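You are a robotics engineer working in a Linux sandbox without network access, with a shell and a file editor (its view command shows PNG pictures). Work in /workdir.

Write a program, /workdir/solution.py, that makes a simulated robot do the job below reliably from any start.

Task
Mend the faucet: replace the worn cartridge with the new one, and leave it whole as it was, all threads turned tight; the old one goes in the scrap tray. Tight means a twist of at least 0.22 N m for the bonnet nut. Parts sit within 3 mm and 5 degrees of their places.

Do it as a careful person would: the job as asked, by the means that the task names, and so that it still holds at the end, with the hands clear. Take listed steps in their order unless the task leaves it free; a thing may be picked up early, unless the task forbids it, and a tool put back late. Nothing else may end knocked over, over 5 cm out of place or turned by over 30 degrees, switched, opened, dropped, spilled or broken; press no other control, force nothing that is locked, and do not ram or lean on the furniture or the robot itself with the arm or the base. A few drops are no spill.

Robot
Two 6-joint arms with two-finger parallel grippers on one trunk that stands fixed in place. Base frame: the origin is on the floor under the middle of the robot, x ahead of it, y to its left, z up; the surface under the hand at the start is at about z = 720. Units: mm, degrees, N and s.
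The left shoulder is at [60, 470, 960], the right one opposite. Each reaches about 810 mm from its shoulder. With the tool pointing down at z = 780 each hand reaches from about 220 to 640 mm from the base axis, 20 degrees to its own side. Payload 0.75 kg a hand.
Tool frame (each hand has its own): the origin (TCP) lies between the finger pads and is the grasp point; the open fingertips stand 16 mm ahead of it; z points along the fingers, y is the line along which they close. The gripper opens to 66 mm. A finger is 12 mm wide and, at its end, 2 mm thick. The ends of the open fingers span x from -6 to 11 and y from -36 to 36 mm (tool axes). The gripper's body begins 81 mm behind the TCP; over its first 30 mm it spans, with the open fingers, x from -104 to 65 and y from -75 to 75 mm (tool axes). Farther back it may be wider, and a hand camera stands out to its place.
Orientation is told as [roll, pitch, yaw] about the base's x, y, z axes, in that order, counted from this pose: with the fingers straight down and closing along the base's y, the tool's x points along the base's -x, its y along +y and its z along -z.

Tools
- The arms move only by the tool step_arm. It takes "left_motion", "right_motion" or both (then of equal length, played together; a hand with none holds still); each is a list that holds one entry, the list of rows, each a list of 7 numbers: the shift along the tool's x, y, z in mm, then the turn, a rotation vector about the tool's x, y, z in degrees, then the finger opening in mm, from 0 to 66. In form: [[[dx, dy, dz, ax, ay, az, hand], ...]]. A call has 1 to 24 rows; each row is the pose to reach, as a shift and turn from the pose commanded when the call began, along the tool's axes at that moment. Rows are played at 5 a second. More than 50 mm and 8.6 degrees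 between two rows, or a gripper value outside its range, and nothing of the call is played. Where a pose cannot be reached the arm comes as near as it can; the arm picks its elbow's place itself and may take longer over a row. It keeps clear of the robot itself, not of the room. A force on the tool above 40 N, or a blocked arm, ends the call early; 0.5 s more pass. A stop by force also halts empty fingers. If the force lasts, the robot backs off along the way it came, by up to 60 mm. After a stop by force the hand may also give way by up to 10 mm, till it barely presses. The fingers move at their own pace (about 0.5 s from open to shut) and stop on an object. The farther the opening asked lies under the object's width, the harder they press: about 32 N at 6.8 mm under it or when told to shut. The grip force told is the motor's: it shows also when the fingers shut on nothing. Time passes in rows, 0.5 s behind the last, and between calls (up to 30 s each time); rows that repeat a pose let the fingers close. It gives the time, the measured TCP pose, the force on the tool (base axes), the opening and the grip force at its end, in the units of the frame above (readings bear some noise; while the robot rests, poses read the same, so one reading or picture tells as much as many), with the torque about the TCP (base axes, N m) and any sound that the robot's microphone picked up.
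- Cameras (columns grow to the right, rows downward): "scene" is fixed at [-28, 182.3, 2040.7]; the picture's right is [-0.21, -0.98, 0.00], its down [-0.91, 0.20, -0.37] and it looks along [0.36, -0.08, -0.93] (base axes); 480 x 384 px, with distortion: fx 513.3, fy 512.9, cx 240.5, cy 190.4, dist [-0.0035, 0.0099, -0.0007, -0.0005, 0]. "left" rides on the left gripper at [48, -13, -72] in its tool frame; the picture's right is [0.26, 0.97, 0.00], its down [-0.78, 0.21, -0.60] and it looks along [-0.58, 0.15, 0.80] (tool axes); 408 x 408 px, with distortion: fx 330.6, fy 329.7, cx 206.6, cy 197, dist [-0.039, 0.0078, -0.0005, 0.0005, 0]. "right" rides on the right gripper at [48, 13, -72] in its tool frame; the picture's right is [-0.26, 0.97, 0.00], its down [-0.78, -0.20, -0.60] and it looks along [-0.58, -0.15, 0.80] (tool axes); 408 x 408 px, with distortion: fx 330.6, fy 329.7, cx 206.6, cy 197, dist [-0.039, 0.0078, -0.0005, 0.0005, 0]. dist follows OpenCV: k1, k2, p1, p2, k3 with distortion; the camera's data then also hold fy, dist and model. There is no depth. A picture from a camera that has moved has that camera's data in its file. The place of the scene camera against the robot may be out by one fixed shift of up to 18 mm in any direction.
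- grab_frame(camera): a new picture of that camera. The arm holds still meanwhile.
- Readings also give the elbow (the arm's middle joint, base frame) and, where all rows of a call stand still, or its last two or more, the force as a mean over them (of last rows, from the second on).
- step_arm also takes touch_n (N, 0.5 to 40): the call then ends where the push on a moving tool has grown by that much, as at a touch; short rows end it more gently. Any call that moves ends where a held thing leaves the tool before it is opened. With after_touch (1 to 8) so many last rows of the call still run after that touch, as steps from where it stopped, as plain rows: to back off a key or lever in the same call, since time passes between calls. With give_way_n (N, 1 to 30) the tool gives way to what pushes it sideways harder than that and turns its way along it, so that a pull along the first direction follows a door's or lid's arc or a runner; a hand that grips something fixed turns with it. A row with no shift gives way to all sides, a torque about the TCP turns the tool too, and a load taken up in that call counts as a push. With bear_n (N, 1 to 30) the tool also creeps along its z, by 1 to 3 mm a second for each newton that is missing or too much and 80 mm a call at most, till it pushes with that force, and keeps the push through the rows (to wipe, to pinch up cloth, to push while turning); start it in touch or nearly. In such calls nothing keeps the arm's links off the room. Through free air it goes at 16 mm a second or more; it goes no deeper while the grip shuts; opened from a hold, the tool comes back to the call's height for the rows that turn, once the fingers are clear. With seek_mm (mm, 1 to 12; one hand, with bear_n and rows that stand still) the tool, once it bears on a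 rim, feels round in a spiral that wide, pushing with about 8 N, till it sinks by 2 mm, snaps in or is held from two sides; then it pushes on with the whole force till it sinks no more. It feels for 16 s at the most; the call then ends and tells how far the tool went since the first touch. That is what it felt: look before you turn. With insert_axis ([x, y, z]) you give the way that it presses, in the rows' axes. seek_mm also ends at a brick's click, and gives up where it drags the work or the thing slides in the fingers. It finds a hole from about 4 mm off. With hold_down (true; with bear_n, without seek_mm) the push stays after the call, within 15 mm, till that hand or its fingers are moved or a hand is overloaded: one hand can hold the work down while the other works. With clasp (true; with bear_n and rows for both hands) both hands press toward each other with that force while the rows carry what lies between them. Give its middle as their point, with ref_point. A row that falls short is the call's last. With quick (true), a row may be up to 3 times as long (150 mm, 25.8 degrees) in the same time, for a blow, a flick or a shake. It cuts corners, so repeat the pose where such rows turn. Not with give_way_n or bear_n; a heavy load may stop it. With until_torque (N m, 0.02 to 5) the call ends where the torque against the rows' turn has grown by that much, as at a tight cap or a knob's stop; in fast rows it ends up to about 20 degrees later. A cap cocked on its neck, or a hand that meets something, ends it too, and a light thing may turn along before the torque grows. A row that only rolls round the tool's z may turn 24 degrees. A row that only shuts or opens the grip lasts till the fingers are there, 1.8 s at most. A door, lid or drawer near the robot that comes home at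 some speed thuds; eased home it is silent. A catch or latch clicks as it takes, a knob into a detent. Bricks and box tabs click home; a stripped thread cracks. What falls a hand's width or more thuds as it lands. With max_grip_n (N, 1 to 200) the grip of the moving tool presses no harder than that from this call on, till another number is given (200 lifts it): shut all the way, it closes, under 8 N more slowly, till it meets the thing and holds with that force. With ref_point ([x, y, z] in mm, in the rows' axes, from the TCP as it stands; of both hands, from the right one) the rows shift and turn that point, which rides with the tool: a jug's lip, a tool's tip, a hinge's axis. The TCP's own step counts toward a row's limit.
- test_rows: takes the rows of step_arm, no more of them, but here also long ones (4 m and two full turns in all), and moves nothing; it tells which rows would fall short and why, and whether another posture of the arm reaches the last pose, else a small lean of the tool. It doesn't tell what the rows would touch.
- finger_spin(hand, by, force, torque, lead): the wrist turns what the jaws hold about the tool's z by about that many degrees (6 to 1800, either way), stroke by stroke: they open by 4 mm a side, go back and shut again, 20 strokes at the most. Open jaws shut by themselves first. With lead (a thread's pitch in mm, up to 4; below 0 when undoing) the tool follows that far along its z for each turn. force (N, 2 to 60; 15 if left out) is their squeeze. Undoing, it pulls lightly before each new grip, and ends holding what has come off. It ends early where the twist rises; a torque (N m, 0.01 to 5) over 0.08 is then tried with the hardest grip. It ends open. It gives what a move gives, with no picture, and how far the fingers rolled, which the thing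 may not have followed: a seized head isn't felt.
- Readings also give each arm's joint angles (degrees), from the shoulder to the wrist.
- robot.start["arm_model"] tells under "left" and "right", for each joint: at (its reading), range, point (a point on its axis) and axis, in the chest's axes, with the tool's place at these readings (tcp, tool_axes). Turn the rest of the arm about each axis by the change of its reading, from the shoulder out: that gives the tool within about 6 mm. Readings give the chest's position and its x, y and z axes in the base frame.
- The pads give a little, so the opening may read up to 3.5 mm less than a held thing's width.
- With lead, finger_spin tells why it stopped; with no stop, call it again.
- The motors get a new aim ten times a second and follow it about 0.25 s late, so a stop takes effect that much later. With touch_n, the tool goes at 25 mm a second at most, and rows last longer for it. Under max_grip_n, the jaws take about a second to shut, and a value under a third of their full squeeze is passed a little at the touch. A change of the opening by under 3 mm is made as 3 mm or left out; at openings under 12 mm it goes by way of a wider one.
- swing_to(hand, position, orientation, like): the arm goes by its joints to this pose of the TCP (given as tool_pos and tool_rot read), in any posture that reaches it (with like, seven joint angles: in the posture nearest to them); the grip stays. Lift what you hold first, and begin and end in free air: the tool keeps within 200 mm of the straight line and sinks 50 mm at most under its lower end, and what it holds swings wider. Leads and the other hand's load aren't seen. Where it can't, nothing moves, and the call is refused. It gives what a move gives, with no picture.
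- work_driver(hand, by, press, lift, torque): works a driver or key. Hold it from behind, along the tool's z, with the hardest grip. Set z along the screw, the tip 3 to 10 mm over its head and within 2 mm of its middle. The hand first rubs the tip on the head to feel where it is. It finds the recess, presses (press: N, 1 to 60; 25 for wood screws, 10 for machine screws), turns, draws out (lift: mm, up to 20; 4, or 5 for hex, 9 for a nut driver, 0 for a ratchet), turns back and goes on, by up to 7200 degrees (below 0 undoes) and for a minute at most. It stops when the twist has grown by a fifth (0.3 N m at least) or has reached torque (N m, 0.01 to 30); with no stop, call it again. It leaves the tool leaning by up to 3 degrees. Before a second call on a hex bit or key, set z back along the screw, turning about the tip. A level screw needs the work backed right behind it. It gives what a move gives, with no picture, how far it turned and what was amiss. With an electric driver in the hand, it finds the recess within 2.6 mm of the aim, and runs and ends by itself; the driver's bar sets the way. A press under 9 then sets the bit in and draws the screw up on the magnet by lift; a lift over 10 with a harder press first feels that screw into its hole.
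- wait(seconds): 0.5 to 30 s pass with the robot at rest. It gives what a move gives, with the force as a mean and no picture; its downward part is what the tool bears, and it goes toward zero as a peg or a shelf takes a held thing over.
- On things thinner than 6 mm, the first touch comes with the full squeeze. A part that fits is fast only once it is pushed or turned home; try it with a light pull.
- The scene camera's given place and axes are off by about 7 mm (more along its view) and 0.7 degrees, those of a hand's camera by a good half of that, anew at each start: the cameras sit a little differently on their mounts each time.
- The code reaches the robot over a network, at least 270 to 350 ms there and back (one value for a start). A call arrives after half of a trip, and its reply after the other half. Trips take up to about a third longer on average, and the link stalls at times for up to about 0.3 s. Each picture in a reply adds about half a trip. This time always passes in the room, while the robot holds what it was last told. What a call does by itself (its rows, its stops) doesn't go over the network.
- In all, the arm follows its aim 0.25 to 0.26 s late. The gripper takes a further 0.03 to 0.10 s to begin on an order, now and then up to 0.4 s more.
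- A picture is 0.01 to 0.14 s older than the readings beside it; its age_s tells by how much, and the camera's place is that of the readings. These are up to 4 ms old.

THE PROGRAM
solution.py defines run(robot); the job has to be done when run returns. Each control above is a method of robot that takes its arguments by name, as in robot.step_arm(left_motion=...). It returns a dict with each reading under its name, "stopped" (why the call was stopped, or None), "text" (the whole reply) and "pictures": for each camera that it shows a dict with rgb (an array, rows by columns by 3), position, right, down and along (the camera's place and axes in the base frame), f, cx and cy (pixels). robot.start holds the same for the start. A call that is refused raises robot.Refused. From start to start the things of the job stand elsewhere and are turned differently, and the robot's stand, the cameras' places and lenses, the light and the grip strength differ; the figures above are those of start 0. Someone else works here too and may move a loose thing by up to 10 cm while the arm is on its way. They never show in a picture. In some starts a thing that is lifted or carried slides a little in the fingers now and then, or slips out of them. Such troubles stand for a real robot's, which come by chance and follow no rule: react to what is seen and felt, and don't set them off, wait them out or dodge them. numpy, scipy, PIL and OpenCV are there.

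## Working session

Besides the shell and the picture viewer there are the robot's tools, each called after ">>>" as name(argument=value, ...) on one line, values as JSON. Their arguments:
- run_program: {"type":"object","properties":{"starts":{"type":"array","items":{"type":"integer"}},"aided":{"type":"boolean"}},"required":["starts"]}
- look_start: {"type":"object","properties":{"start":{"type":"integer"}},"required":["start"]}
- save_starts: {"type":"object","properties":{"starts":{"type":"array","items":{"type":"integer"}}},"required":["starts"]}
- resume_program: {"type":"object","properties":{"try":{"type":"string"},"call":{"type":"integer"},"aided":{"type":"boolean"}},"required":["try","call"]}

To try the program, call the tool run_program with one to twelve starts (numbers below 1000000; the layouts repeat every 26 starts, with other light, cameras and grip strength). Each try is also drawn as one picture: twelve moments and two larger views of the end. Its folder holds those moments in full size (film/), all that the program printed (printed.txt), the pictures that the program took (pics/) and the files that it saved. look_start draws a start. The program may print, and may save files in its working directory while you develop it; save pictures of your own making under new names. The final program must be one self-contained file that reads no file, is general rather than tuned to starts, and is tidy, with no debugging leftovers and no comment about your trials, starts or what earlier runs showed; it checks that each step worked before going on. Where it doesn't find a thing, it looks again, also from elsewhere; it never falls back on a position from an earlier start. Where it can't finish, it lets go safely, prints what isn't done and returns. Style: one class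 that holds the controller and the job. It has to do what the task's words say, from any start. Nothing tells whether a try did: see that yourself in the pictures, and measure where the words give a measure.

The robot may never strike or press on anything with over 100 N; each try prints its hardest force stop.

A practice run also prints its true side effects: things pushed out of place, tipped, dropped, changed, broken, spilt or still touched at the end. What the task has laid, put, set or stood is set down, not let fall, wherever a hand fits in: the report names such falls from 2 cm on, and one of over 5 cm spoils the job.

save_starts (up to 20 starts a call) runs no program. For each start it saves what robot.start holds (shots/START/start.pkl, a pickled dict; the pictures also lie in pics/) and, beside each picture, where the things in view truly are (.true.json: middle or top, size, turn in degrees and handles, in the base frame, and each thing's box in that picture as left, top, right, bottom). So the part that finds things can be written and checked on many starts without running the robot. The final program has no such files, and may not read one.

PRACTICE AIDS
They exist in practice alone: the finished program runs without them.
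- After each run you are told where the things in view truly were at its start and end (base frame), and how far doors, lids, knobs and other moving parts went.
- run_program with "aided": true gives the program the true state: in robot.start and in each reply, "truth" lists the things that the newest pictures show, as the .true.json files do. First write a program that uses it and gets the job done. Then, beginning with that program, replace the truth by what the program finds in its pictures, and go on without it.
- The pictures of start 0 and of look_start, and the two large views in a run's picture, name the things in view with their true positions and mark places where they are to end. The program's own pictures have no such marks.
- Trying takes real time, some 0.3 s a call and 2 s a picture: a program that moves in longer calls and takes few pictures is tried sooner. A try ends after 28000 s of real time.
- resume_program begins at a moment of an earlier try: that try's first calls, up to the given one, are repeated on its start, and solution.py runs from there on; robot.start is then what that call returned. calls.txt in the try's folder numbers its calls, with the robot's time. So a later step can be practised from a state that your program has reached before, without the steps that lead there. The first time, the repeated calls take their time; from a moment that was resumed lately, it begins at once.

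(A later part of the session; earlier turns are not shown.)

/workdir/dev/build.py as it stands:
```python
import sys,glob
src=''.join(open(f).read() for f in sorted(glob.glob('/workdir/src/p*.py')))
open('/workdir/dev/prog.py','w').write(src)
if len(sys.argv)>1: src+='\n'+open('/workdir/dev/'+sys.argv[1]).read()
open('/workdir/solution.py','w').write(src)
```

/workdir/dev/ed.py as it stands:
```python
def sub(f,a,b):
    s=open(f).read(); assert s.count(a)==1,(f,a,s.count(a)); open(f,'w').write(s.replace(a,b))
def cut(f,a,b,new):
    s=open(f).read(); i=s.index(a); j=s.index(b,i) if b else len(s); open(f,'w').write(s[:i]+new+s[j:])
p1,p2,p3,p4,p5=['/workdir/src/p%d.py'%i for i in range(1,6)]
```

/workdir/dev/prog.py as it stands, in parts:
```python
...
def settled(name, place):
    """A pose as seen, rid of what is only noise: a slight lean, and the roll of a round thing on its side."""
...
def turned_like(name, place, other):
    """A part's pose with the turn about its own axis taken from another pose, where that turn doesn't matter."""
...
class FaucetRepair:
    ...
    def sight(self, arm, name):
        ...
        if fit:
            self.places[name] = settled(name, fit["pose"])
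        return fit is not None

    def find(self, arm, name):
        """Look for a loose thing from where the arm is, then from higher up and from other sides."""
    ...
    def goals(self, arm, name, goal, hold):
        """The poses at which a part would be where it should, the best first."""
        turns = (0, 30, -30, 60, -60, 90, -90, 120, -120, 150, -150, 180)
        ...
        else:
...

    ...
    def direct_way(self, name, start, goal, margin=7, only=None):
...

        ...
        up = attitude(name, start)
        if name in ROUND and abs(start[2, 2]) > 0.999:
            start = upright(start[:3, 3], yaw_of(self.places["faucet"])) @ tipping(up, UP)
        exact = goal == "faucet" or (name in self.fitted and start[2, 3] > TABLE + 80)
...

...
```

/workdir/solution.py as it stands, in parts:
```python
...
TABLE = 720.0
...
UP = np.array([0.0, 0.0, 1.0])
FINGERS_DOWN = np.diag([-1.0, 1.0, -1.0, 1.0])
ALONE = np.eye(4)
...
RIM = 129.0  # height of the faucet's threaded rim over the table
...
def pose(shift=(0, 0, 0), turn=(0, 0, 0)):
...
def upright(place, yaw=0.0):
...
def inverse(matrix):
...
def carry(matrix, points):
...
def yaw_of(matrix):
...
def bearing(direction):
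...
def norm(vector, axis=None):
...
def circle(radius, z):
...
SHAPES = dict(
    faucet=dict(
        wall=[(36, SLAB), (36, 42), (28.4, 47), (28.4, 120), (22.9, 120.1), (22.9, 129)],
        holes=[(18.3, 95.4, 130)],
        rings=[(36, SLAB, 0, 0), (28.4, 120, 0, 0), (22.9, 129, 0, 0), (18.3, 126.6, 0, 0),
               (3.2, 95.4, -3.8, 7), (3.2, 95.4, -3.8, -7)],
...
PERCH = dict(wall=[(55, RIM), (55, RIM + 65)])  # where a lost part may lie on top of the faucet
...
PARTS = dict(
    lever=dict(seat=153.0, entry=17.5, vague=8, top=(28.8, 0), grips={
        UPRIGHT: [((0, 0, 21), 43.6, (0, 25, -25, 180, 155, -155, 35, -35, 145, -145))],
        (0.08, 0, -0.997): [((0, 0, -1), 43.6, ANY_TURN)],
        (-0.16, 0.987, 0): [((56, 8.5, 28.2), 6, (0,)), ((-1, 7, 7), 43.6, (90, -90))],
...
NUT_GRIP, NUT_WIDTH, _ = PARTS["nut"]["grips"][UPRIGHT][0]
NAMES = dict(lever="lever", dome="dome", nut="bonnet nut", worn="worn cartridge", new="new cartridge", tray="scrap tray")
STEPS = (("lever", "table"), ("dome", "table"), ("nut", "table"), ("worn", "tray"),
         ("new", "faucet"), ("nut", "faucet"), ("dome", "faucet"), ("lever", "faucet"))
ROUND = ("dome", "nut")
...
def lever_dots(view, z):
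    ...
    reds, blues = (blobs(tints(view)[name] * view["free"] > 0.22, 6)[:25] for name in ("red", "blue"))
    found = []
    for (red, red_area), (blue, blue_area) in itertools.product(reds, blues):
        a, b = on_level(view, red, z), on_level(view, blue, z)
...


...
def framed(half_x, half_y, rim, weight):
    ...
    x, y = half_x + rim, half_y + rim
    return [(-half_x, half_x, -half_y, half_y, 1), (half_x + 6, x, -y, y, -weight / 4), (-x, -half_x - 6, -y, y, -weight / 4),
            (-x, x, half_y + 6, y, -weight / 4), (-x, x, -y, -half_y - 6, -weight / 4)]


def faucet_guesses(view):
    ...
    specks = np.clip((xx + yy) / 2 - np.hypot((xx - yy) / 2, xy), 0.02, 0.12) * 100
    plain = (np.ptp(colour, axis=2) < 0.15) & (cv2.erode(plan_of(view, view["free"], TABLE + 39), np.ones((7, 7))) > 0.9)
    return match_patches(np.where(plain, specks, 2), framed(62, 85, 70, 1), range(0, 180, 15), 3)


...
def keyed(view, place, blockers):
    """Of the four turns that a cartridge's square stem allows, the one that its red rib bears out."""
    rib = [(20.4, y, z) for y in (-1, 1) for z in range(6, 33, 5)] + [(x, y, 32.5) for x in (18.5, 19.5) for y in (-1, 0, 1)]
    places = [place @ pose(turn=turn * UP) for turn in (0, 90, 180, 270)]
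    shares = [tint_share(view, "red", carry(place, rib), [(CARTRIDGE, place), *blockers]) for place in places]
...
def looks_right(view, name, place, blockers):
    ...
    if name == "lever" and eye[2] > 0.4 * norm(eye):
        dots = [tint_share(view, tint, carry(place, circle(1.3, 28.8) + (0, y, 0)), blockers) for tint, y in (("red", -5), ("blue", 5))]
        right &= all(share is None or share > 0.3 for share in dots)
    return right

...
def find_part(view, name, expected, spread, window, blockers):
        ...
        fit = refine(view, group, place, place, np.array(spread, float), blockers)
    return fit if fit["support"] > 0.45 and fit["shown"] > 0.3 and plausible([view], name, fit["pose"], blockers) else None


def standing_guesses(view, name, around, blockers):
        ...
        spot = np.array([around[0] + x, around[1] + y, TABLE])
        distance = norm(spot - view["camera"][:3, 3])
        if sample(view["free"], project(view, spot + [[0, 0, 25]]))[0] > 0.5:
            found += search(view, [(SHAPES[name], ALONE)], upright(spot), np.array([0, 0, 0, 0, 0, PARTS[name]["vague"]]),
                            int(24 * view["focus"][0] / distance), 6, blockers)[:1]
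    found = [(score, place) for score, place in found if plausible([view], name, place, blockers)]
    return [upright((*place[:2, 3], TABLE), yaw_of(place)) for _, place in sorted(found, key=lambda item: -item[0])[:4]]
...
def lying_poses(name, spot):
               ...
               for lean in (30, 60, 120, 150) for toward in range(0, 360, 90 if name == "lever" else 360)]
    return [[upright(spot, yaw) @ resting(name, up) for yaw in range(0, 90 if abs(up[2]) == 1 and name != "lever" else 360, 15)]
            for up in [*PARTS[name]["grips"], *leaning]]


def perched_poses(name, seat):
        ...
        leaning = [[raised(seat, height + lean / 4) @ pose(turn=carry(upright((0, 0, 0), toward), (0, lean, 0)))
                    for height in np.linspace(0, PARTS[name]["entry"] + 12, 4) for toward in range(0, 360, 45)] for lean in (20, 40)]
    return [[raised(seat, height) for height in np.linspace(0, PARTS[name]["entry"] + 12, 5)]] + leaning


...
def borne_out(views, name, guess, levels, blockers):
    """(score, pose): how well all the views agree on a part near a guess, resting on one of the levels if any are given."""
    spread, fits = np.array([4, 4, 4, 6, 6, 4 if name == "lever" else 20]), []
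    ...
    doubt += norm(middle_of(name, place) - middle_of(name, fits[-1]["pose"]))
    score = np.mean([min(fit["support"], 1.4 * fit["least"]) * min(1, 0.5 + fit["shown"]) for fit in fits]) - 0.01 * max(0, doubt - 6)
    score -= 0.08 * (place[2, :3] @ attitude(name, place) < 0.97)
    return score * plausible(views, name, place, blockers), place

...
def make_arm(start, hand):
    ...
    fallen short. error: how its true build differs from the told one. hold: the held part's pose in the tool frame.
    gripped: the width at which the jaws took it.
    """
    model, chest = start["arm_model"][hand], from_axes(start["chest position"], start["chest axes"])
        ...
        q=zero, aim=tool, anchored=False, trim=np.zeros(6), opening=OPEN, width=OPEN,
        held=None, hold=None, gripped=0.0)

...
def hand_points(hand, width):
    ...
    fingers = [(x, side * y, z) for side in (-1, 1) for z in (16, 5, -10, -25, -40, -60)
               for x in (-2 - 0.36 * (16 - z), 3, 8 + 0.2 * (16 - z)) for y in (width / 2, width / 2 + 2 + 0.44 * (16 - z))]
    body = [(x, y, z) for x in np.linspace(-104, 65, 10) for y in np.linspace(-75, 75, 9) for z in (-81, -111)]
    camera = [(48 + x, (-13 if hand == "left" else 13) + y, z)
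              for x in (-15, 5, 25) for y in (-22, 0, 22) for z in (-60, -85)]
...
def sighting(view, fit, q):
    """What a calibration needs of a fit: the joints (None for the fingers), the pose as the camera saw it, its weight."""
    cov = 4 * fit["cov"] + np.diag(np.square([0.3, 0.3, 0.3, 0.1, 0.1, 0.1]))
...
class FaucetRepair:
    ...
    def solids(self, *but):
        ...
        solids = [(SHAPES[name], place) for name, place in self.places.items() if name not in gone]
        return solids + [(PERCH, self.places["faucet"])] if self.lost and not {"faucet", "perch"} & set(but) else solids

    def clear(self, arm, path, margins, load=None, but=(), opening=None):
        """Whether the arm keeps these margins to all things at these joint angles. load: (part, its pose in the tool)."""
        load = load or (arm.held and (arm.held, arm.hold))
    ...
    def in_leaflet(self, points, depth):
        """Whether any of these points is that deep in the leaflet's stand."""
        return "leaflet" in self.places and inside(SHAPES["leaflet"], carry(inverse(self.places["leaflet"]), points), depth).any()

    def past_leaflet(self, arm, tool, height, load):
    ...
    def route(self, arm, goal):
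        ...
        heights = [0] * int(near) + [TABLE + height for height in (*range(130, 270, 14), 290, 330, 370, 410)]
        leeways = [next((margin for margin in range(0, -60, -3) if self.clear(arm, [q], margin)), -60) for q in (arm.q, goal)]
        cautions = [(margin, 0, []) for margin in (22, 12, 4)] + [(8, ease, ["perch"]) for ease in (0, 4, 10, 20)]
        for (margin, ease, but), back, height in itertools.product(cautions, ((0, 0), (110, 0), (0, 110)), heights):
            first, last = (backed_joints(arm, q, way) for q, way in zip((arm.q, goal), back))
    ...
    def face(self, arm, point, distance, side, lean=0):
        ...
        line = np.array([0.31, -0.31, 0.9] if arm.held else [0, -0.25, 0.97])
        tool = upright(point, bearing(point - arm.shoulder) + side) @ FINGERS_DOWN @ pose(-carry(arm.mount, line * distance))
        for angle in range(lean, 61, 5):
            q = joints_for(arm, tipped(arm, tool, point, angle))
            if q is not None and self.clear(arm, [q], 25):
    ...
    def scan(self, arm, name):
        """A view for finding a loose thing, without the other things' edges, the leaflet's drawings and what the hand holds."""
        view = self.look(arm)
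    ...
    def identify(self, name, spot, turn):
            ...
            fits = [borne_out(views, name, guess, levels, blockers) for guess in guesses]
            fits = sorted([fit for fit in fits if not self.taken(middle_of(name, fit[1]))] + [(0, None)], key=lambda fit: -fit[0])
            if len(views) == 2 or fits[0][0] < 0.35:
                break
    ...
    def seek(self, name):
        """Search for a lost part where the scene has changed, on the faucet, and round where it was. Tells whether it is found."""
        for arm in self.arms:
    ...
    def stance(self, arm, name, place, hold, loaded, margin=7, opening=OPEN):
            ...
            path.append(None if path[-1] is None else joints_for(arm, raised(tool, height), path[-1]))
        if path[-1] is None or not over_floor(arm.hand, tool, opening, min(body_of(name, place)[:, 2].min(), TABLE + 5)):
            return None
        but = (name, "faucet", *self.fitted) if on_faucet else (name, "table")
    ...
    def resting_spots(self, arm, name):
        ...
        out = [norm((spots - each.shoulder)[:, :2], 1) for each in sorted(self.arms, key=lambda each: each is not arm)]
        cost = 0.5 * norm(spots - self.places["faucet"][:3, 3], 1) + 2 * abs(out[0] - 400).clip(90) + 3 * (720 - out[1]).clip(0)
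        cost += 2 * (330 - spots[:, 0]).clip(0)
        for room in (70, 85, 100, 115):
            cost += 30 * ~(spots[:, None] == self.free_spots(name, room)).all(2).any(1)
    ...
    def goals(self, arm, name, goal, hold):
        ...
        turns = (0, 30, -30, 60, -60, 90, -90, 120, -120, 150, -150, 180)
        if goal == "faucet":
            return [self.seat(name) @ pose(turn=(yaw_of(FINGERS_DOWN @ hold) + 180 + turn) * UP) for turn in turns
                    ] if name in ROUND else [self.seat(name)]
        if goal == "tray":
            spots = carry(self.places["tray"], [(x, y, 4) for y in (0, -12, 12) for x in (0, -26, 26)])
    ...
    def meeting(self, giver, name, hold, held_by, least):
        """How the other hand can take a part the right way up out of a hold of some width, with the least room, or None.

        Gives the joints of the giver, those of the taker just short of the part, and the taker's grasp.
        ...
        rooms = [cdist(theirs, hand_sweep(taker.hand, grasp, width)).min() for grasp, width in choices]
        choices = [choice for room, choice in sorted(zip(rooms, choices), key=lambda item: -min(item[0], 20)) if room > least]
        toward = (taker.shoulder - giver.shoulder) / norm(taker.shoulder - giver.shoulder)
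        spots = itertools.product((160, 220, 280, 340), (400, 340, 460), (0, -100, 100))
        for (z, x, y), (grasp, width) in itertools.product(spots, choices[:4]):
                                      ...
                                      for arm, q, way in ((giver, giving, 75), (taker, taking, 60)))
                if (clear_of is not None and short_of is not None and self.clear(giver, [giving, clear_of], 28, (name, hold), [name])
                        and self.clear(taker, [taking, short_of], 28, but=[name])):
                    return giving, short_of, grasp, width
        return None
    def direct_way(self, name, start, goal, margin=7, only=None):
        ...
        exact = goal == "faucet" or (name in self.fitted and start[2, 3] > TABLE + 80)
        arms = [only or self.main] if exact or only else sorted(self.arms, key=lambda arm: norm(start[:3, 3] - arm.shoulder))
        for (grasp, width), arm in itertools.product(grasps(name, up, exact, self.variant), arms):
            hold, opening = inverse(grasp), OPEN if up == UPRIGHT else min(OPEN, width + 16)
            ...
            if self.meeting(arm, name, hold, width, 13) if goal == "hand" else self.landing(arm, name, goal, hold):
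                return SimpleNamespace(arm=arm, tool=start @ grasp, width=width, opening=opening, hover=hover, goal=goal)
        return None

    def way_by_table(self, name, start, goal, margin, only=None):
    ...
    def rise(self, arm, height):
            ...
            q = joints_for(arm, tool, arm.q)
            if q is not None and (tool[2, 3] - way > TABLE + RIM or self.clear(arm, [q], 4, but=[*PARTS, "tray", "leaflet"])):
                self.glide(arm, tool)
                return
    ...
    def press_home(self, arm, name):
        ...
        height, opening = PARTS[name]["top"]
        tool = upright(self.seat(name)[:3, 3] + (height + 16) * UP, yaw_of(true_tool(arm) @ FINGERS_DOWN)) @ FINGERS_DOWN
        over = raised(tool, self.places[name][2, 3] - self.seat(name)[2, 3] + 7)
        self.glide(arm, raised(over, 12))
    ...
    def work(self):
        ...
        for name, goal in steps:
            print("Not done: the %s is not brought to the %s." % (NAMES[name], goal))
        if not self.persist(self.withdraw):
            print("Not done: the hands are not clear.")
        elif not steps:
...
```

```bash
cd /workdir/dev; cp /workdir/solution.py /tmp/before.py; cat > /tmp/e.py <<'E'
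from ed import *
sub(p1,'''NAMES = dict(lever="lever", dome="dome", nut="bonnet nut", worn="worn cartridge", new="new cartridge", tray="scrap tray")''',
'''NAMES = dict(lever="lever", dome="dome", nut="bonnet nut", worn="worn cartridge", new="new cartridge",
             tray="scrap tray")''')
sub(p1,'''    return [(-half_x, half_x, -half_y, half_y, 1), (half_x + 6, x, -y, y, -weight / 4), (-x, -half_x - 6, -y, y, -weight / 4),
''','''    return [(-half_x, half_x, -half_y, half_y, 1),
            (half_x + 6, x, -y, y, -weight / 4), (-x, -half_x - 6, -y, y, -weight / 4),
''')
sub(p1,'''    plain = (np.ptp(colour, axis=2) < 0.15) & (cv2.erode(plan_of(view, view["free"], TABLE + 39), np.ones((7, 7))) > 0.9)
''','''    shown = cv2.erode(plan_of(view, view["free"], TABLE + 39), np.ones((7, 7))) > 0.9
    plain = (np.ptp(colour, axis=2) < 0.15) & shown
''')
sub(p1,'''    rib = [(20.4, y, z) for y in (-1, 1) for z in range(6, 33, 5)] + [(x, y, 32.5) for x in (18.5, 19.5) for y in (-1, 0, 1)]
''','''    rib = ([(20.4, y, z) for y in (-1, 1) for z in range(6, 33, 5)]
           + [(x, y, 32.5) for x in (18.5, 19.5) for y in (-1, 0, 1)])
''')
sub(p1,'''        dots = [tint_share(view, tint, carry(place, circle(1.3, 28.8) + (0, y, 0)), blockers) for tint, y in (("red", -5), ("blue", 5))]
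''','''        dots = [tint_share(view, tint, carry(place, circle(1.3, 28.8) + (0, y, 0)), blockers)
                for tint, y in (("red", -5), ("blue", 5))]
''')
sub(p1,'''    return fit if fit["support"] > 0.45 and fit["shown"] > 0.3 and plausible([view], name, fit["pose"], blockers) else None
''','''    found = fit["support"] > 0.45 and fit["shown"] > 0.3 and plausible([view], name, fit["pose"], blockers)
    return fit if found else None
''')
sub(p1,'''    found = []
    for x, y in itertools.product(range(-160, 161, 40), repeat=2):''','''    found, spread = [], np.array([0, 0, 0, 0, 0, PARTS[name]["vague"]])
    for x, y in itertools.product(range(-160, 161, 40), repeat=2):''')
sub(p1,'''        distance = norm(spot - view["camera"][:3, 3])
''','''        window = int(24 * view["focus"][0] / norm(spot - view["camera"][:3, 3]))
''')
sub(p1,'''            found += search(view, [(SHAPES[name], ALONE)], upright(spot), np.array([0, 0, 0, 0, 0, PARTS[name]["vague"]]),
                            int(24 * view["focus"][0] / distance), 6, blockers)[:1]
''','''            found += search(view, [(SHAPES[name], ALONE)], upright(spot), spread, window, 6, blockers)[:1]
''')
sub(p1,'''    return [[upright(spot, yaw) @ resting(name, up) for yaw in range(0, 90 if abs(up[2]) == 1 and name != "lever" else 360, 15)]
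''','''    return [[upright(spot, yaw) @ resting(name, up)
             for yaw in range(0, 90 if abs(up[2]) == 1 and name != "lever" else 360, 15)]
''')
sub(p1,'''                    for height in np.linspace(0, PARTS[name]["entry"] + 12, 4) for toward in range(0, 360, 45)] for lean in (20, 40)]
''','''                    for height in np.linspace(0, PARTS[name]["entry"] + 12, 4) for toward in range(0, 360, 45)]
                   for lean in (20, 40)]
''')
sub(p1,'''    """(score, pose): how well all the views agree on a part near a guess, resting on one of the levels if any are given."""''',
'''    """(score, pose): how well all the views agree on a part near a guess, resting on one of the levels, if any."""''')
sub(p1,'''    score = np.mean([min(fit["support"], 1.4 * fit["least"]) * min(1, 0.5 + fit["shown"]) for fit in fits]) - 0.01 * max(0, doubt - 6)
''','''    score = np.mean([min(fit["support"], 1.4 * fit["least"]) * min(1, 0.5 + fit["shown"]) for fit in fits])
    score -= 0.01 * max(0, doubt - 6)
''')
sub(p2,'''               for x in (-2 - 0.36 * (16 - z), 3, 8 + 0.2 * (16 - z)) for y in (width / 2, width / 2 + 2 + 0.44 * (16 - z))]
''','''               for x in (-2 - 0.36 * (16 - z), 3, 8 + 0.2 * (16 - z))
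               for y in (width / 2, width / 2 + 2 + 0.44 * (16 - z))]
''')
sub(p2,'''    """What a calibration needs of a fit: the joints (None for the fingers), the pose as the camera saw it, its weight."""''',
'''    """What a calibration needs of a fit: the joints (None for the fingers), the pose as seen, and its weight."""''')
sub(p3,'''        return solids + [(PERCH, self.places["faucet"])] if self.lost and not {"faucet", "perch"} & set(but) else solids
''','''        if self.lost and not {"faucet", "perch"} & set(but):
            solids.append((PERCH, self.places["faucet"]))
        return solids
''')
sub(p3,'''        """Whether the arm keeps these margins to all things at these joint angles. load: (part, its pose in the tool)."""''',
'''        """Whether the arm keeps these margins to all things along a path. load: (part, its pose in the tool frame)."""''')
sub(p3,'''        return "leaflet" in self.places and inside(SHAPES["leaflet"], carry(inverse(self.places["leaflet"]), points), depth).any()
''','''        leaflet = self.places.get("leaflet")
        return leaflet is not None and inside(SHAPES["leaflet"], carry(inverse(leaflet), points), depth).any()
''')
sub(p3,'''        leeways = [next((margin for margin in range(0, -60, -3) if self.clear(arm, [q], margin)), -60) for q in (arm.q, goal)]
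''','''        leeways = [next((margin for margin in range(0, -60, -3) if self.clear(arm, [q], margin)), -60)
                   for q in (arm.q, goal)]
''')
sub(p3,'''        tool = upright(point, bearing(point - arm.shoulder) + side) @ FINGERS_DOWN @ pose(-carry(arm.mount, line * distance))
''','''        tool = upright(point, bearing(point - arm.shoulder) + side) @ FINGERS_DOWN
        tool = tool @ pose(-carry(arm.mount, line * distance))
''')
sub(p4,'''        """A view for finding a loose thing, without the other things' edges, the leaflet's drawings and what the hand holds."""''',
'''        """A view for finding a loose thing, without the other things, the leaflet's drawings and what is held."""''')
sub(p4,'''            fits = sorted([fit for fit in fits if not self.taken(middle_of(name, fit[1]))] + [(0, None)], key=lambda fit: -fit[0])
''','''            fits = [fit for fit in fits if not self.taken(middle_of(name, fit[1]))]
            fits = sorted(fits + [(0, None)], key=lambda fit: -fit[0])
''')
sub(p4,'''        """Search for a lost part where the scene has changed, on the faucet, and round where it was. Tells whether it is found."""''',
'''        """Search for a lost part where the scene has changed, on the faucet, and round where it was last."""''')
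sub(p4,'''        if path[-1] is None or not over_floor(arm.hand, tool, opening, min(body_of(name, place)[:, 2].min(), TABLE + 5)):
''','''        floor = min(body_of(name, place)[:, 2].min(), TABLE + 5)
        if path[-1] is None or not over_floor(arm.hand, tool, opening, floor):
''')
sub(p4,'''        cost = 0.5 * norm(spots - self.places["faucet"][:3, 3], 1) + 2 * abs(out[0] - 400).clip(90) + 3 * (720 - out[1]).clip(0)
        cost += 2 * (330 - spots[:, 0]).clip(0)
''','''        cost = 0.5 * norm(spots - self.places["faucet"][:3, 3], 1) + 2 * abs(out[0] - 400).clip(90)
        cost += 3 * (720 - out[1]).clip(0) + 2 * (330 - spots[:, 0]).clip(0)
''')
sub(p4,'''        if goal == "faucet":
            return [self.seat(name) @ pose(turn=(yaw_of(FINGERS_DOWN @ hold) + 180 + turn) * UP) for turn in turns
                    ] if name in ROUND else [self.seat(name)]
''','''        if goal == "faucet" and name in ROUND:
            return [self.seat(name) @ pose(turn=(yaw_of(FINGERS_DOWN @ hold) + 180 + turn) * UP) for turn in turns]
        if goal == "faucet":
            return [self.seat(name)]
''')
sub(p4,'''        """How the other hand can take a part the right way up out of a hold of some width, with the least room, or None.
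''','''        """How the other hand can take a part the right way up out of a hold, leaving at least some room, or None.
''')
sub(p4,'''        choices = [choice for room, choice in sorted(zip(rooms, choices), key=lambda item: -min(item[0], 20)) if room > least]
''','''        choices = [choice for room, choice in sorted(zip(rooms, choices), key=lambda item: -min(item[0], 20))
                   if room > least]
''')
sub(p4,'''                if (clear_of is not None and short_of is not None and self.clear(giver, [giving, clear_of], 28, (name, hold), [name])
''','''                if (clear_of is not None and short_of is not None
                        and self.clear(giver, [giving, clear_of], 28, (name, hold), [name])
''')
sub(p4,'''        arms = [only or self.main] if exact or only else sorted(self.arms, key=lambda arm: norm(start[:3, 3] - arm.shoulder))
''','''        nearer = self.nearest(start[:3, 3])
        arms = [only or self.main] if exact or only else [nearer, self.partner(nearer)]
''')
sub(p4,'''                return SimpleNamespace(arm=arm, tool=start @ grasp, width=width, opening=opening, hover=hover, goal=goal)
''','''                return SimpleNamespace(arm=arm, tool=start @ grasp, width=width, opening=opening, hover=hover,
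                                       goal=goal)
''')
sub(p5,'''            if q is not None and (tool[2, 3] - way > TABLE + RIM or self.clear(arm, [q], 4, but=[*PARTS, "tray", "leaflet"])):
''','''            above = tool[2, 3] - way > TABLE + RIM
            if q is not None and (above or self.clear(arm, [q], 4, but=[*PARTS, "tray", "leaflet"])):
''')
sub(p5,'''        tool = upright(self.seat(name)[:3, 3] + (height + 16) * UP, yaw_of(true_tool(arm) @ FINGERS_DOWN)) @ FINGERS_DOWN
''','''        yaw = yaw_of(true_tool(arm) @ FINGERS_DOWN)
        tool = upright(self.seat(name)[:3, 3] + (height + 16) * UP, yaw) @ FINGERS_DOWN
''')
sub(p5,'''            print("Not done: the %s is not brought to the %s." % (NAMES[name], goal))
''','''            print("Not done: the %s is not brought to the %s." % (NAMES[name], goal))
        self.lost.clear()
''')
sub(p2,'''        held=None, hold=None, gripped=0.0)''','''        held=None, hold=None, gripped=0.0, push=0.0, twist=0.0)''')
sub(p2,'''    gripped: the width at which the jaws took it.
''','''    gripped: the width at which the jaws took it. push, twist: the upright force and torque as last read.
''')
E
PYTHONPATH=.:$PYTHONPATH python /tmp/e.py; python build.py; awk 'length>120{print FILENAME":"FNR":"length}' ../src/p*.py | tr '\n' ' '; python -c "
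import ast;ast.parse(open('/workdir/solution.py').read())"
```

```text
(no output)
```

>>> run_program(starts=[52,53,54,55,56,57,58,59,60,61,62,63])

```text
start 52: the program ran to its end; ended at 934 s after 459 calls; force stops 0; side effects: none; picture: runs/046_start52/film.png
truly, at the start (base frame, mm): new cartridge middle [472.0, 15.0, 758.0], turned 68.0 degrees; trim dome middle [403.0, 120.0, 856.0], turned -45.0 degrees; faucet lever middle [381.0, 98.0, 892.0], turned -45.0 degrees; scrap tray top [529.0, -123.0, 724.0], turned 45.0 degrees; faucet leaflet middle [621.0, 336.0, 853.0], turned -64.0 degrees; scrap tray middle [529.0, -123.0, 734.0], turned 45.0 degrees
truly, at the end (base frame, mm): trim dome middle [403.0, 120.0, 856.0], turned -131.0 degrees; faucet lever middle [381.0, 98.0, 892.0], turned -45.0 degrees; worn cartridge middle [532.0, -119.0, 763.0], turned 156.0 degrees; scrap tray top [529.0, -123.0, 724.0], turned 45.0 degrees
The faucet is mended, and the worn cartridge is in the scrap tray.

start 53: the program ran to its end; ended at 874 s after 435 calls; force stops 0; side effects: none; picture: runs/046_start53/film.png
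truly, at the start (base frame, mm): new cartridge middle [480.0, 8.0, 758.0], turned -52.0 degrees; trim dome middle [403.0, 120.0, 856.0], turned -45.0 degrees; faucet lever middle [381.0, 98.0, 892.0], turned -45.0 degrees; scrap tray top [513.0, -129.0, 724.0], turned -70.0 degrees; scrap tray middle [513.0, -129.0, 734.0], turned -70.0 degrees
truly, at the end (base frame, mm): trim dome middle [403.0, 120.0, 856.0], turned -113.0 degrees; faucet lever middle [381.0, 98.0, 892.0], turned -45.0 degrees; worn cartridge middle [514.0, -127.0, 763.0], turned -53.0 degrees; scrap tray top [513.0, -129.0, 724.0], turned -70.0 degrees
The faucet is mended, and the worn cartridge is in the scrap tray.

start 54: the program ran to its end; ended at 1067 s after 503 calls; force stops 0; side effects: none; picture: runs/046_start54/film.png
truly, at the start (base frame, mm): new cartridge middle [474.0, 20.0, 758.0], turned 44.0 degrees; trim dome middle [520.0, 150.0, 856.0], turned -90.0 degrees; faucet lever middle [489.0, 150.0, 892.0], turned -90.0 degrees; scrap tray top [510.0, -140.0, 724.0], turned -90.0 degrees; scrap tray middle [510.0, -140.0, 734.0], turned -90.0 degrees
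truly, at the end (base frame, mm): trim dome middle [520.0, 150.0, 856.0], turned -132.0 degrees; faucet lever middle [489.0, 151.0, 892.0], turned -91.0 degrees; worn cartridge middle [515.0, -139.0, 763.0], turned -55.0 degrees; scrap tray top [510.0, -140.0, 724.0], turned -90.0 degrees
Mishap: the new cartridge has slipped out of the fingers
The faucet is mended, and the worn cartridge is in the scrap tray.

start 55: the program ran to its end; ended at 815 s after 398 calls; force stops 1, the hardest at 40 N; side effects: none; picture: runs/046_start55/film.png
truly, at the start (base frame, mm): new cartridge middle [335.0, -27.0, 758.0], turned -76.0 degrees; trim dome middle [403.0, 120.0, 856.0], turned -45.0 degrees; faucet lever middle [381.0, 98.0, 892.0], turned -45.0 degrees; scrap tray top [542.0, -99.0, 724.0], turned 151.0 degrees; scrap tray middle [542.0, -99.0, 734.0], turned 151.0 degrees
truly, at the end (base frame, mm): trim dome middle [403.0, 120.0, 856.0], turned -118.0 degrees; faucet lever middle [382.0, 98.0, 892.0], turned -45.0 degrees; worn cartridge middle [519.0, -87.0, 763.0], turned -169.0 degrees; faucet leaflet middle [610.0, 411.0, 853.0], turned -47.0 degrees
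The faucet is mended, and the worn cartridge is in the scrap tray.

start 56: the program ran to its end; ended at 781 s after 396 calls; force stops 0; side effects: none; picture: runs/046_start56/film.png
truly, at the start (base frame, mm): new cartridge middle [295.0, 37.0, 758.0], turned 145.0 degrees; trim dome middle [420.0, 50.0, 856.0], turned -90.0 degrees; faucet lever middle [389.0, 50.0, 892.0], turned -90.0 degrees; scrap tray top [410.0, -240.0, 724.0], turned -90.0 degrees; scrap tray middle [410.0, -240.0, 734.0], turned -90.0 degrees
truly, at the end (base frame, mm): trim dome middle [420.0, 50.0, 856.0], turned -104.0 degrees; faucet lever middle [389.0, 50.0, 892.0], turned -91.0 degrees; worn cartridge middle [408.0, -240.0, 763.0], turned -58.0 degrees
The faucet is mended, and the worn cartridge is in the scrap tray.

start 57: the program ran to its end; ended at 725 s after 373 calls; force stops 0; side effects: none; picture: runs/046_start57/film.png
truly, at the start (base frame, mm): new cartridge middle [395.0, -177.0, 758.0], turned 148.0 degrees; trim dome middle [420.0, -50.0, 856.0], turned -90.0 degrees; faucet lever middle [389.0, -50.0, 892.0], turned -90.0 degrees; scrap tray top [410.0, -340.0, 724.0], turned -90.0 degrees; scrap tray middle [410.0, -340.0, 734.0], turned -90.0 degrees
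truly, at the end (base frame, mm): new cartridge middle [418.0, -50.0, 853.0], turned -90.0 degrees; trim dome middle [420.0, -50.0, 856.0], turned -76.0 degrees; faucet lever middle [389.0, -50.0, 892.0], turned -89.0 degrees; worn cartridge middle [413.0, -339.0, 763.0], turned -69.0 degrees; scrap tray top [410.0, -340.0, 724.0], turned -90.0 degrees; scrap tray middle [410.0, -340.0, 734.0], turned -90.0 degrees
The faucet is mended, and the worn cartridge is in the scrap tray.

start 58: the program ran to its end; ended at 891 s after 440 calls; force stops 0; side effects: none; picture: runs/046_start58/film.png
truly, at the start (base frame, mm): new cartridge middle [462.0, -9.0, 758.0], turned -175.0 degrees; trim dome middle [403.0, 120.0, 856.0], turned -45.0 degrees; faucet lever middle [381.0, 98.0, 892.0], turned -45.0 degrees; scrap tray top [502.0, -139.0, 724.0], turned -136.0 degrees; scrap tray middle [502.0, -139.0, 734.0], turned -136.0 degrees
truly, at the end (base frame, mm): trim dome middle [403.0, 120.0, 856.0], turned -118.0 degrees; faucet lever middle [381.0, 98.0, 892.0], turned -45.0 degrees; worn cartridge middle [507.0, -137.0, 763.0], turned -52.0 degrees; scrap tray top [502.0, -139.0, 724.0], turned -136.0 degrees; faucet leaflet middle [563.0, 420.0, 853.0], turned -47.0 degrees
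The faucet is mended, and the worn cartridge is in the scrap tray.

start 59: the program ran to its end; ended at 995 s after 472 calls; force stops 1, the hardest at 44 N; side effects: none; picture: runs/046_start59/film.png
truly, at the start (base frame, mm): new cartridge middle [459.0, -122.0, 758.0], turned -148.0 degrees; trim dome middle [420.0, 50.0, 856.0], turned -90.0 degrees; faucet lever middle [389.0, 50.0, 892.0], turned -90.0 degrees; scrap tray top [410.0, -240.0, 724.0], turned -90.0 degrees; scrap tray middle [410.0, -240.0, 734.0], turned -90.0 degrees; faucet leaflet middle [724.0, 104.0, 853.0], turned -101.0 degrees
truly, at the end (base frame, mm): trim dome middle [420.0, 50.0, 856.0], turned -104.0 degrees; faucet lever middle [389.0, 50.0, 892.0], turned -90.0 degrees; worn cartridge middle [412.0, -240.0, 763.0], turned -57.0 degrees; scrap tray top [410.0, -240.0, 724.0], turned -90.0 degrees; scrap tray middle [410.0, -240.0, 734.0], turned -90.0 degrees
Mishap: the lever has slipped out of the fingers
Mishap: the new cartridge has slipped out of the fingers
The faucet is mended, and the worn cartridge is in the scrap tray.

start 60: the program ran to its end; ended at 897 s after 433 calls; force stops 0; side effects: none; picture: runs/046_start60/film.png
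truly, at the start (base frame, mm): new cartridge middle [348.0, -219.0, 758.0], turned -145.0 degrees; trim dome middle [420.0, 50.0, 856.0], turned -90.0 degrees; faucet lever middle [389.0, 50.0, 892.0], turned -90.0 degrees; scrap tray top [428.0, -105.0, 724.0], turned 160.0 degrees; scrap tray middle [428.0, -105.0, 734.0], turned 160.0 degrees
truly, at the end (base frame, mm): trim dome middle [420.0, 50.0, 856.0], turned -99.0 degrees; faucet lever middle [389.0, 50.0, 892.0], turned -91.0 degrees; worn cartridge middle [431.0, -106.0, 763.0], turned -46.0 degrees; scrap tray top [429.0, -105.0, 724.0], turned 160.0 degrees
The faucet is mended, and the worn cartridge is in the scrap tray.

start 61: the program ran to its end; ended at 1013 s after 470 calls; force stops 0; side effects: none; picture: runs/046_start61/film.png
truly, at the start (base frame, mm): new cartridge middle [329.0, -97.0, 758.0], turned -73.0 degrees; trim dome middle [420.0, 50.0, 856.0], turned -90.0 degrees; faucet lever middle [389.0, 50.0, 892.0], turned -90.0 degrees; scrap tray top [468.0, -92.0, 724.0], turned 178.0 degrees; scrap tray middle [468.0, -92.0, 734.0], turned 178.0 degrees
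truly, at the end (base frame, mm): trim dome middle [420.0, 50.0, 856.0], turned -102.0 degrees; faucet lever middle [389.0, 50.0, 892.0], turned -90.0 degrees; worn cartridge middle [469.0, -90.0, 763.0], turned -48.0 degrees; scrap tray top [468.0, -92.0, 724.0], turned 178.0 degrees
Mishap: the worn cartridge has slipped out of the fingers
Mishap: the dome has slipped out of the fingers
The faucet is mended, and the worn cartridge is in the scrap tray.

start 62: the program ran to its end; ended at 830 s after 397 calls; force stops 0; side effects: none; picture: runs/046_start62/film.png
truly, at the start (base frame, mm): new cartridge middle [454.0, 21.0, 758.0], turned -160.0 degrees; trim dome middle [403.0, 120.0, 856.0], turned -45.0 degrees; faucet lever middle [381.0, 98.0, 892.0], turned -45.0 degrees; scrap tray top [601.0, -92.0, 724.0], turned -45.0 degrees; scrap tray middle [601.0, -92.0, 734.0], turned -45.0 degrees
truly, at the end (base frame, mm): trim dome middle [403.0, 120.0, 856.0], turned -138.0 degrees; faucet lever middle [381.0, 99.0, 892.0], turned -45.0 degrees; worn cartridge middle [590.0, -98.0, 763.0], turned -54.0 degrees; scrap tray top [601.0, -92.0, 724.0], turned -45.0 degrees; faucet leaflet middle [587.0, 395.0, 853.0], turned -28.0 degrees
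The faucet is mended, and the worn cartridge is in the scrap tray.

start 63: the program ran to its end; ended at 851 s after 417 calls; force stops 0; side effects: none; picture: runs/046_start63/film.png
truly, at the start (base frame, mm): new cartridge middle [264.0, 71.0, 758.0], turned -70.0 degrees; trim dome middle [403.0, 120.0, 856.0], turned -45.0 degrees; faucet lever middle [381.0, 98.0, 892.0], turned -45.0 degrees; scrap tray top [601.0, -92.0, 724.0], turned -45.0 degrees; faucet leaflet middle [637.0, 337.0, 853.0], turned -41.0 degrees; scrap tray middle [601.0, -92.0, 734.0], turned -45.0 degrees
truly, at the end (base frame, mm): trim dome middle [403.0, 120.0, 856.0], turned -112.0 degrees; faucet lever middle [381.0, 99.0, 892.0], turned -46.0 degrees; worn cartridge middle [602.0, -94.0, 763.0], turned 35.0 degrees; scrap tray top [601.0, -92.0, 724.0], turned -45.0 degrees
The faucet is mended, and the worn cartridge is in the scrap tray.
```

```bash
cd /workdir; cp solution.py dev/valid_v3.py; cp -r src dev/src_v3; ls runs/046_start59 runs/046_start59/film; grep -h -o "heard: [a-z ]*" runs/046_start*/calls.txt | sort | uniq -c; sed -n 1,3p runs/046_start59/calls.txt | cut -c1-300
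```

```text
runs/046_start59:
calls.txt
film
film.png
pics
printed.txt
solution.py

runs/046_start59/film:
00_0s.png
01_32s.png
02_76s.png
03_118s.png
04_176s.png
05_253s.png
06_320s.png
07_445s.png
08_592s.png
09_734s.png
10_859s.png
11_995s.png
1 0.9 s swing_to
2 5.4 s step_arm
3 6.5 s swing_to
```

View /workdir/runs/046_start59/film.png

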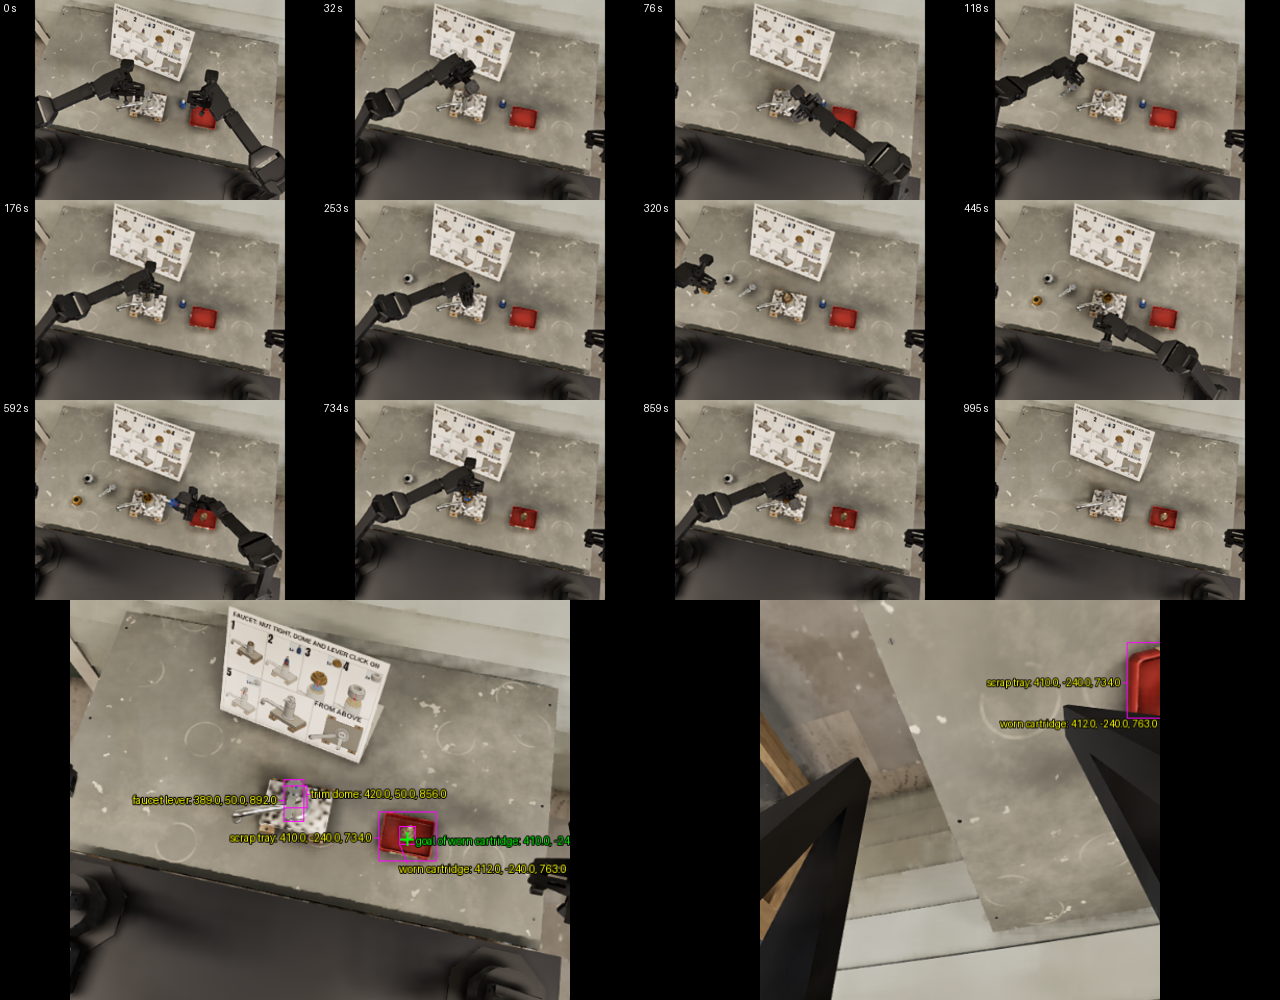

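```bash
cd /workdir/dev; cat > /tmp/e.py <<'E'
from ed import *
sub(p4,'''        if goal == "faucet" and name in ROUND:
            return [self.seat(name) @ pose(turn=(yaw_of(FINGERS_DOWN @ hold) + 180 + turn) * UP) for turn in turns]
        if goal == "faucet":
            return [self.seat(name)]
''','''        if goal == "faucet":
            handy = [self.seat(name) @ pose(turn=(yaw_of(FINGERS_DOWN @ hold) + 180 + turn) * UP) for turn in turns]
            return dict(nut=handy, dome=[self.seat(name), *handy]).get(name, [self.seat(name)])
''')
sub(p4,'''        if name in ROUND and abs(start[2, 2]) > 0.999:
''','''        if name in ROUND and abs(start[2, 2]) > 0.999 and (name, goal) != ("dome", "faucet"):
''')
sub(p4,'''        if fit:
            self.places[name] = settled(name, fit["pose"])
        return fit is not None
''','''        if fit:
            place = turned_like(name, fit["pose"], expected) if name == "dome" else fit["pose"]
            self.places[name] = settled(name, place)
        return fit is not None
''')
sub(p4,'''        """The poses at which a part would be where it should, the best first."""''',
'''        """The poses at which a part would be where it should, the best first. The dome keeps its turn if it can."""''')
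E
PYTHONPATH=.:$PYTHONPATH python /tmp/e.py; python build.py; awk 'length>120{print FILENAME":"FNR":"length}' ../src/p*.py; cat tp.py | head -60
```

```text
# offline planning test on all layouts
from ds import *
class R: pass
for s in (map(int,sys.argv[1:]) if len(sys.argv)>1 else range(26)):
    d=data(s); r=R(); r.start=d.st; J=FaucetRepair(r)
    for a,b in zip(J.arms,d.arms): a.error=b.error; a.q=J.berth(a)
    J.put_faucet(d.faucet); J.main=min(J.arms,key=lambda a:norm(a.shoulder-d.faucet[:3,3]))
    v=make_view(d.scene,camera_pose(d.scene)); J.places['leaflet']=leaflet_guess(v,d.faucet)[1]
    J.places['tray']=upright((*d.truth['tray']['centre'][:2],720),d.truth['tray']['yaw'])
    t=d.truth['new']; J.places['new']=upright((*t['centre'][:2],720),t['yaw']+90)
    out=[]; t0=time.time()
    try:
      for name,goal in [("lever","table"),("dome","table"),("nut","table"),("worn","tray"),("new","faucet"),("nut","faucet"),("dome","faucet"),("lever","faucet")]:
        for k in range(4):
            w=J.plan(name,goal); arm,tool,hover,target=w.arm,w.tool,w.hover,w.goal; hold=inverse(tool)@J.places[name]
            place,h2=J.landing(arm,name,target,hold)
            arm.q=hover
            if name in J.fitted: J.fitted.remove(name)
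            arm.held,arm.hold=name,hold
            cs=J.route(arm,h2); up=true_tool(arm,cs[2])[2,3]-max(true_tool(arm,cs[0])[2,3],true_tool(arm,cs[-1])[2,3]); out.append('+%d'%up); arm.held=None; arm.q=h2
            J.places[name]=place
            if target=='faucet': J.fitted.append(name)
            out.append('%s/%s%s%s'%(name,arm.hand[0],'' if tilt_of(tool@FINGERS_DOWN)<1 else '~%d'%round(tilt_of(tool@FINGERS_DOWN)),'' if target=='faucet' else np.int32(carry(inverse(d.faucet),place[:3,3])[:2])))
            if target==goal: break
    except RuntimeError as e: out.append('FAIL '+str(e))
    print(s,'%.1fs'%(time.time()-t0),*out,flush=True)
```

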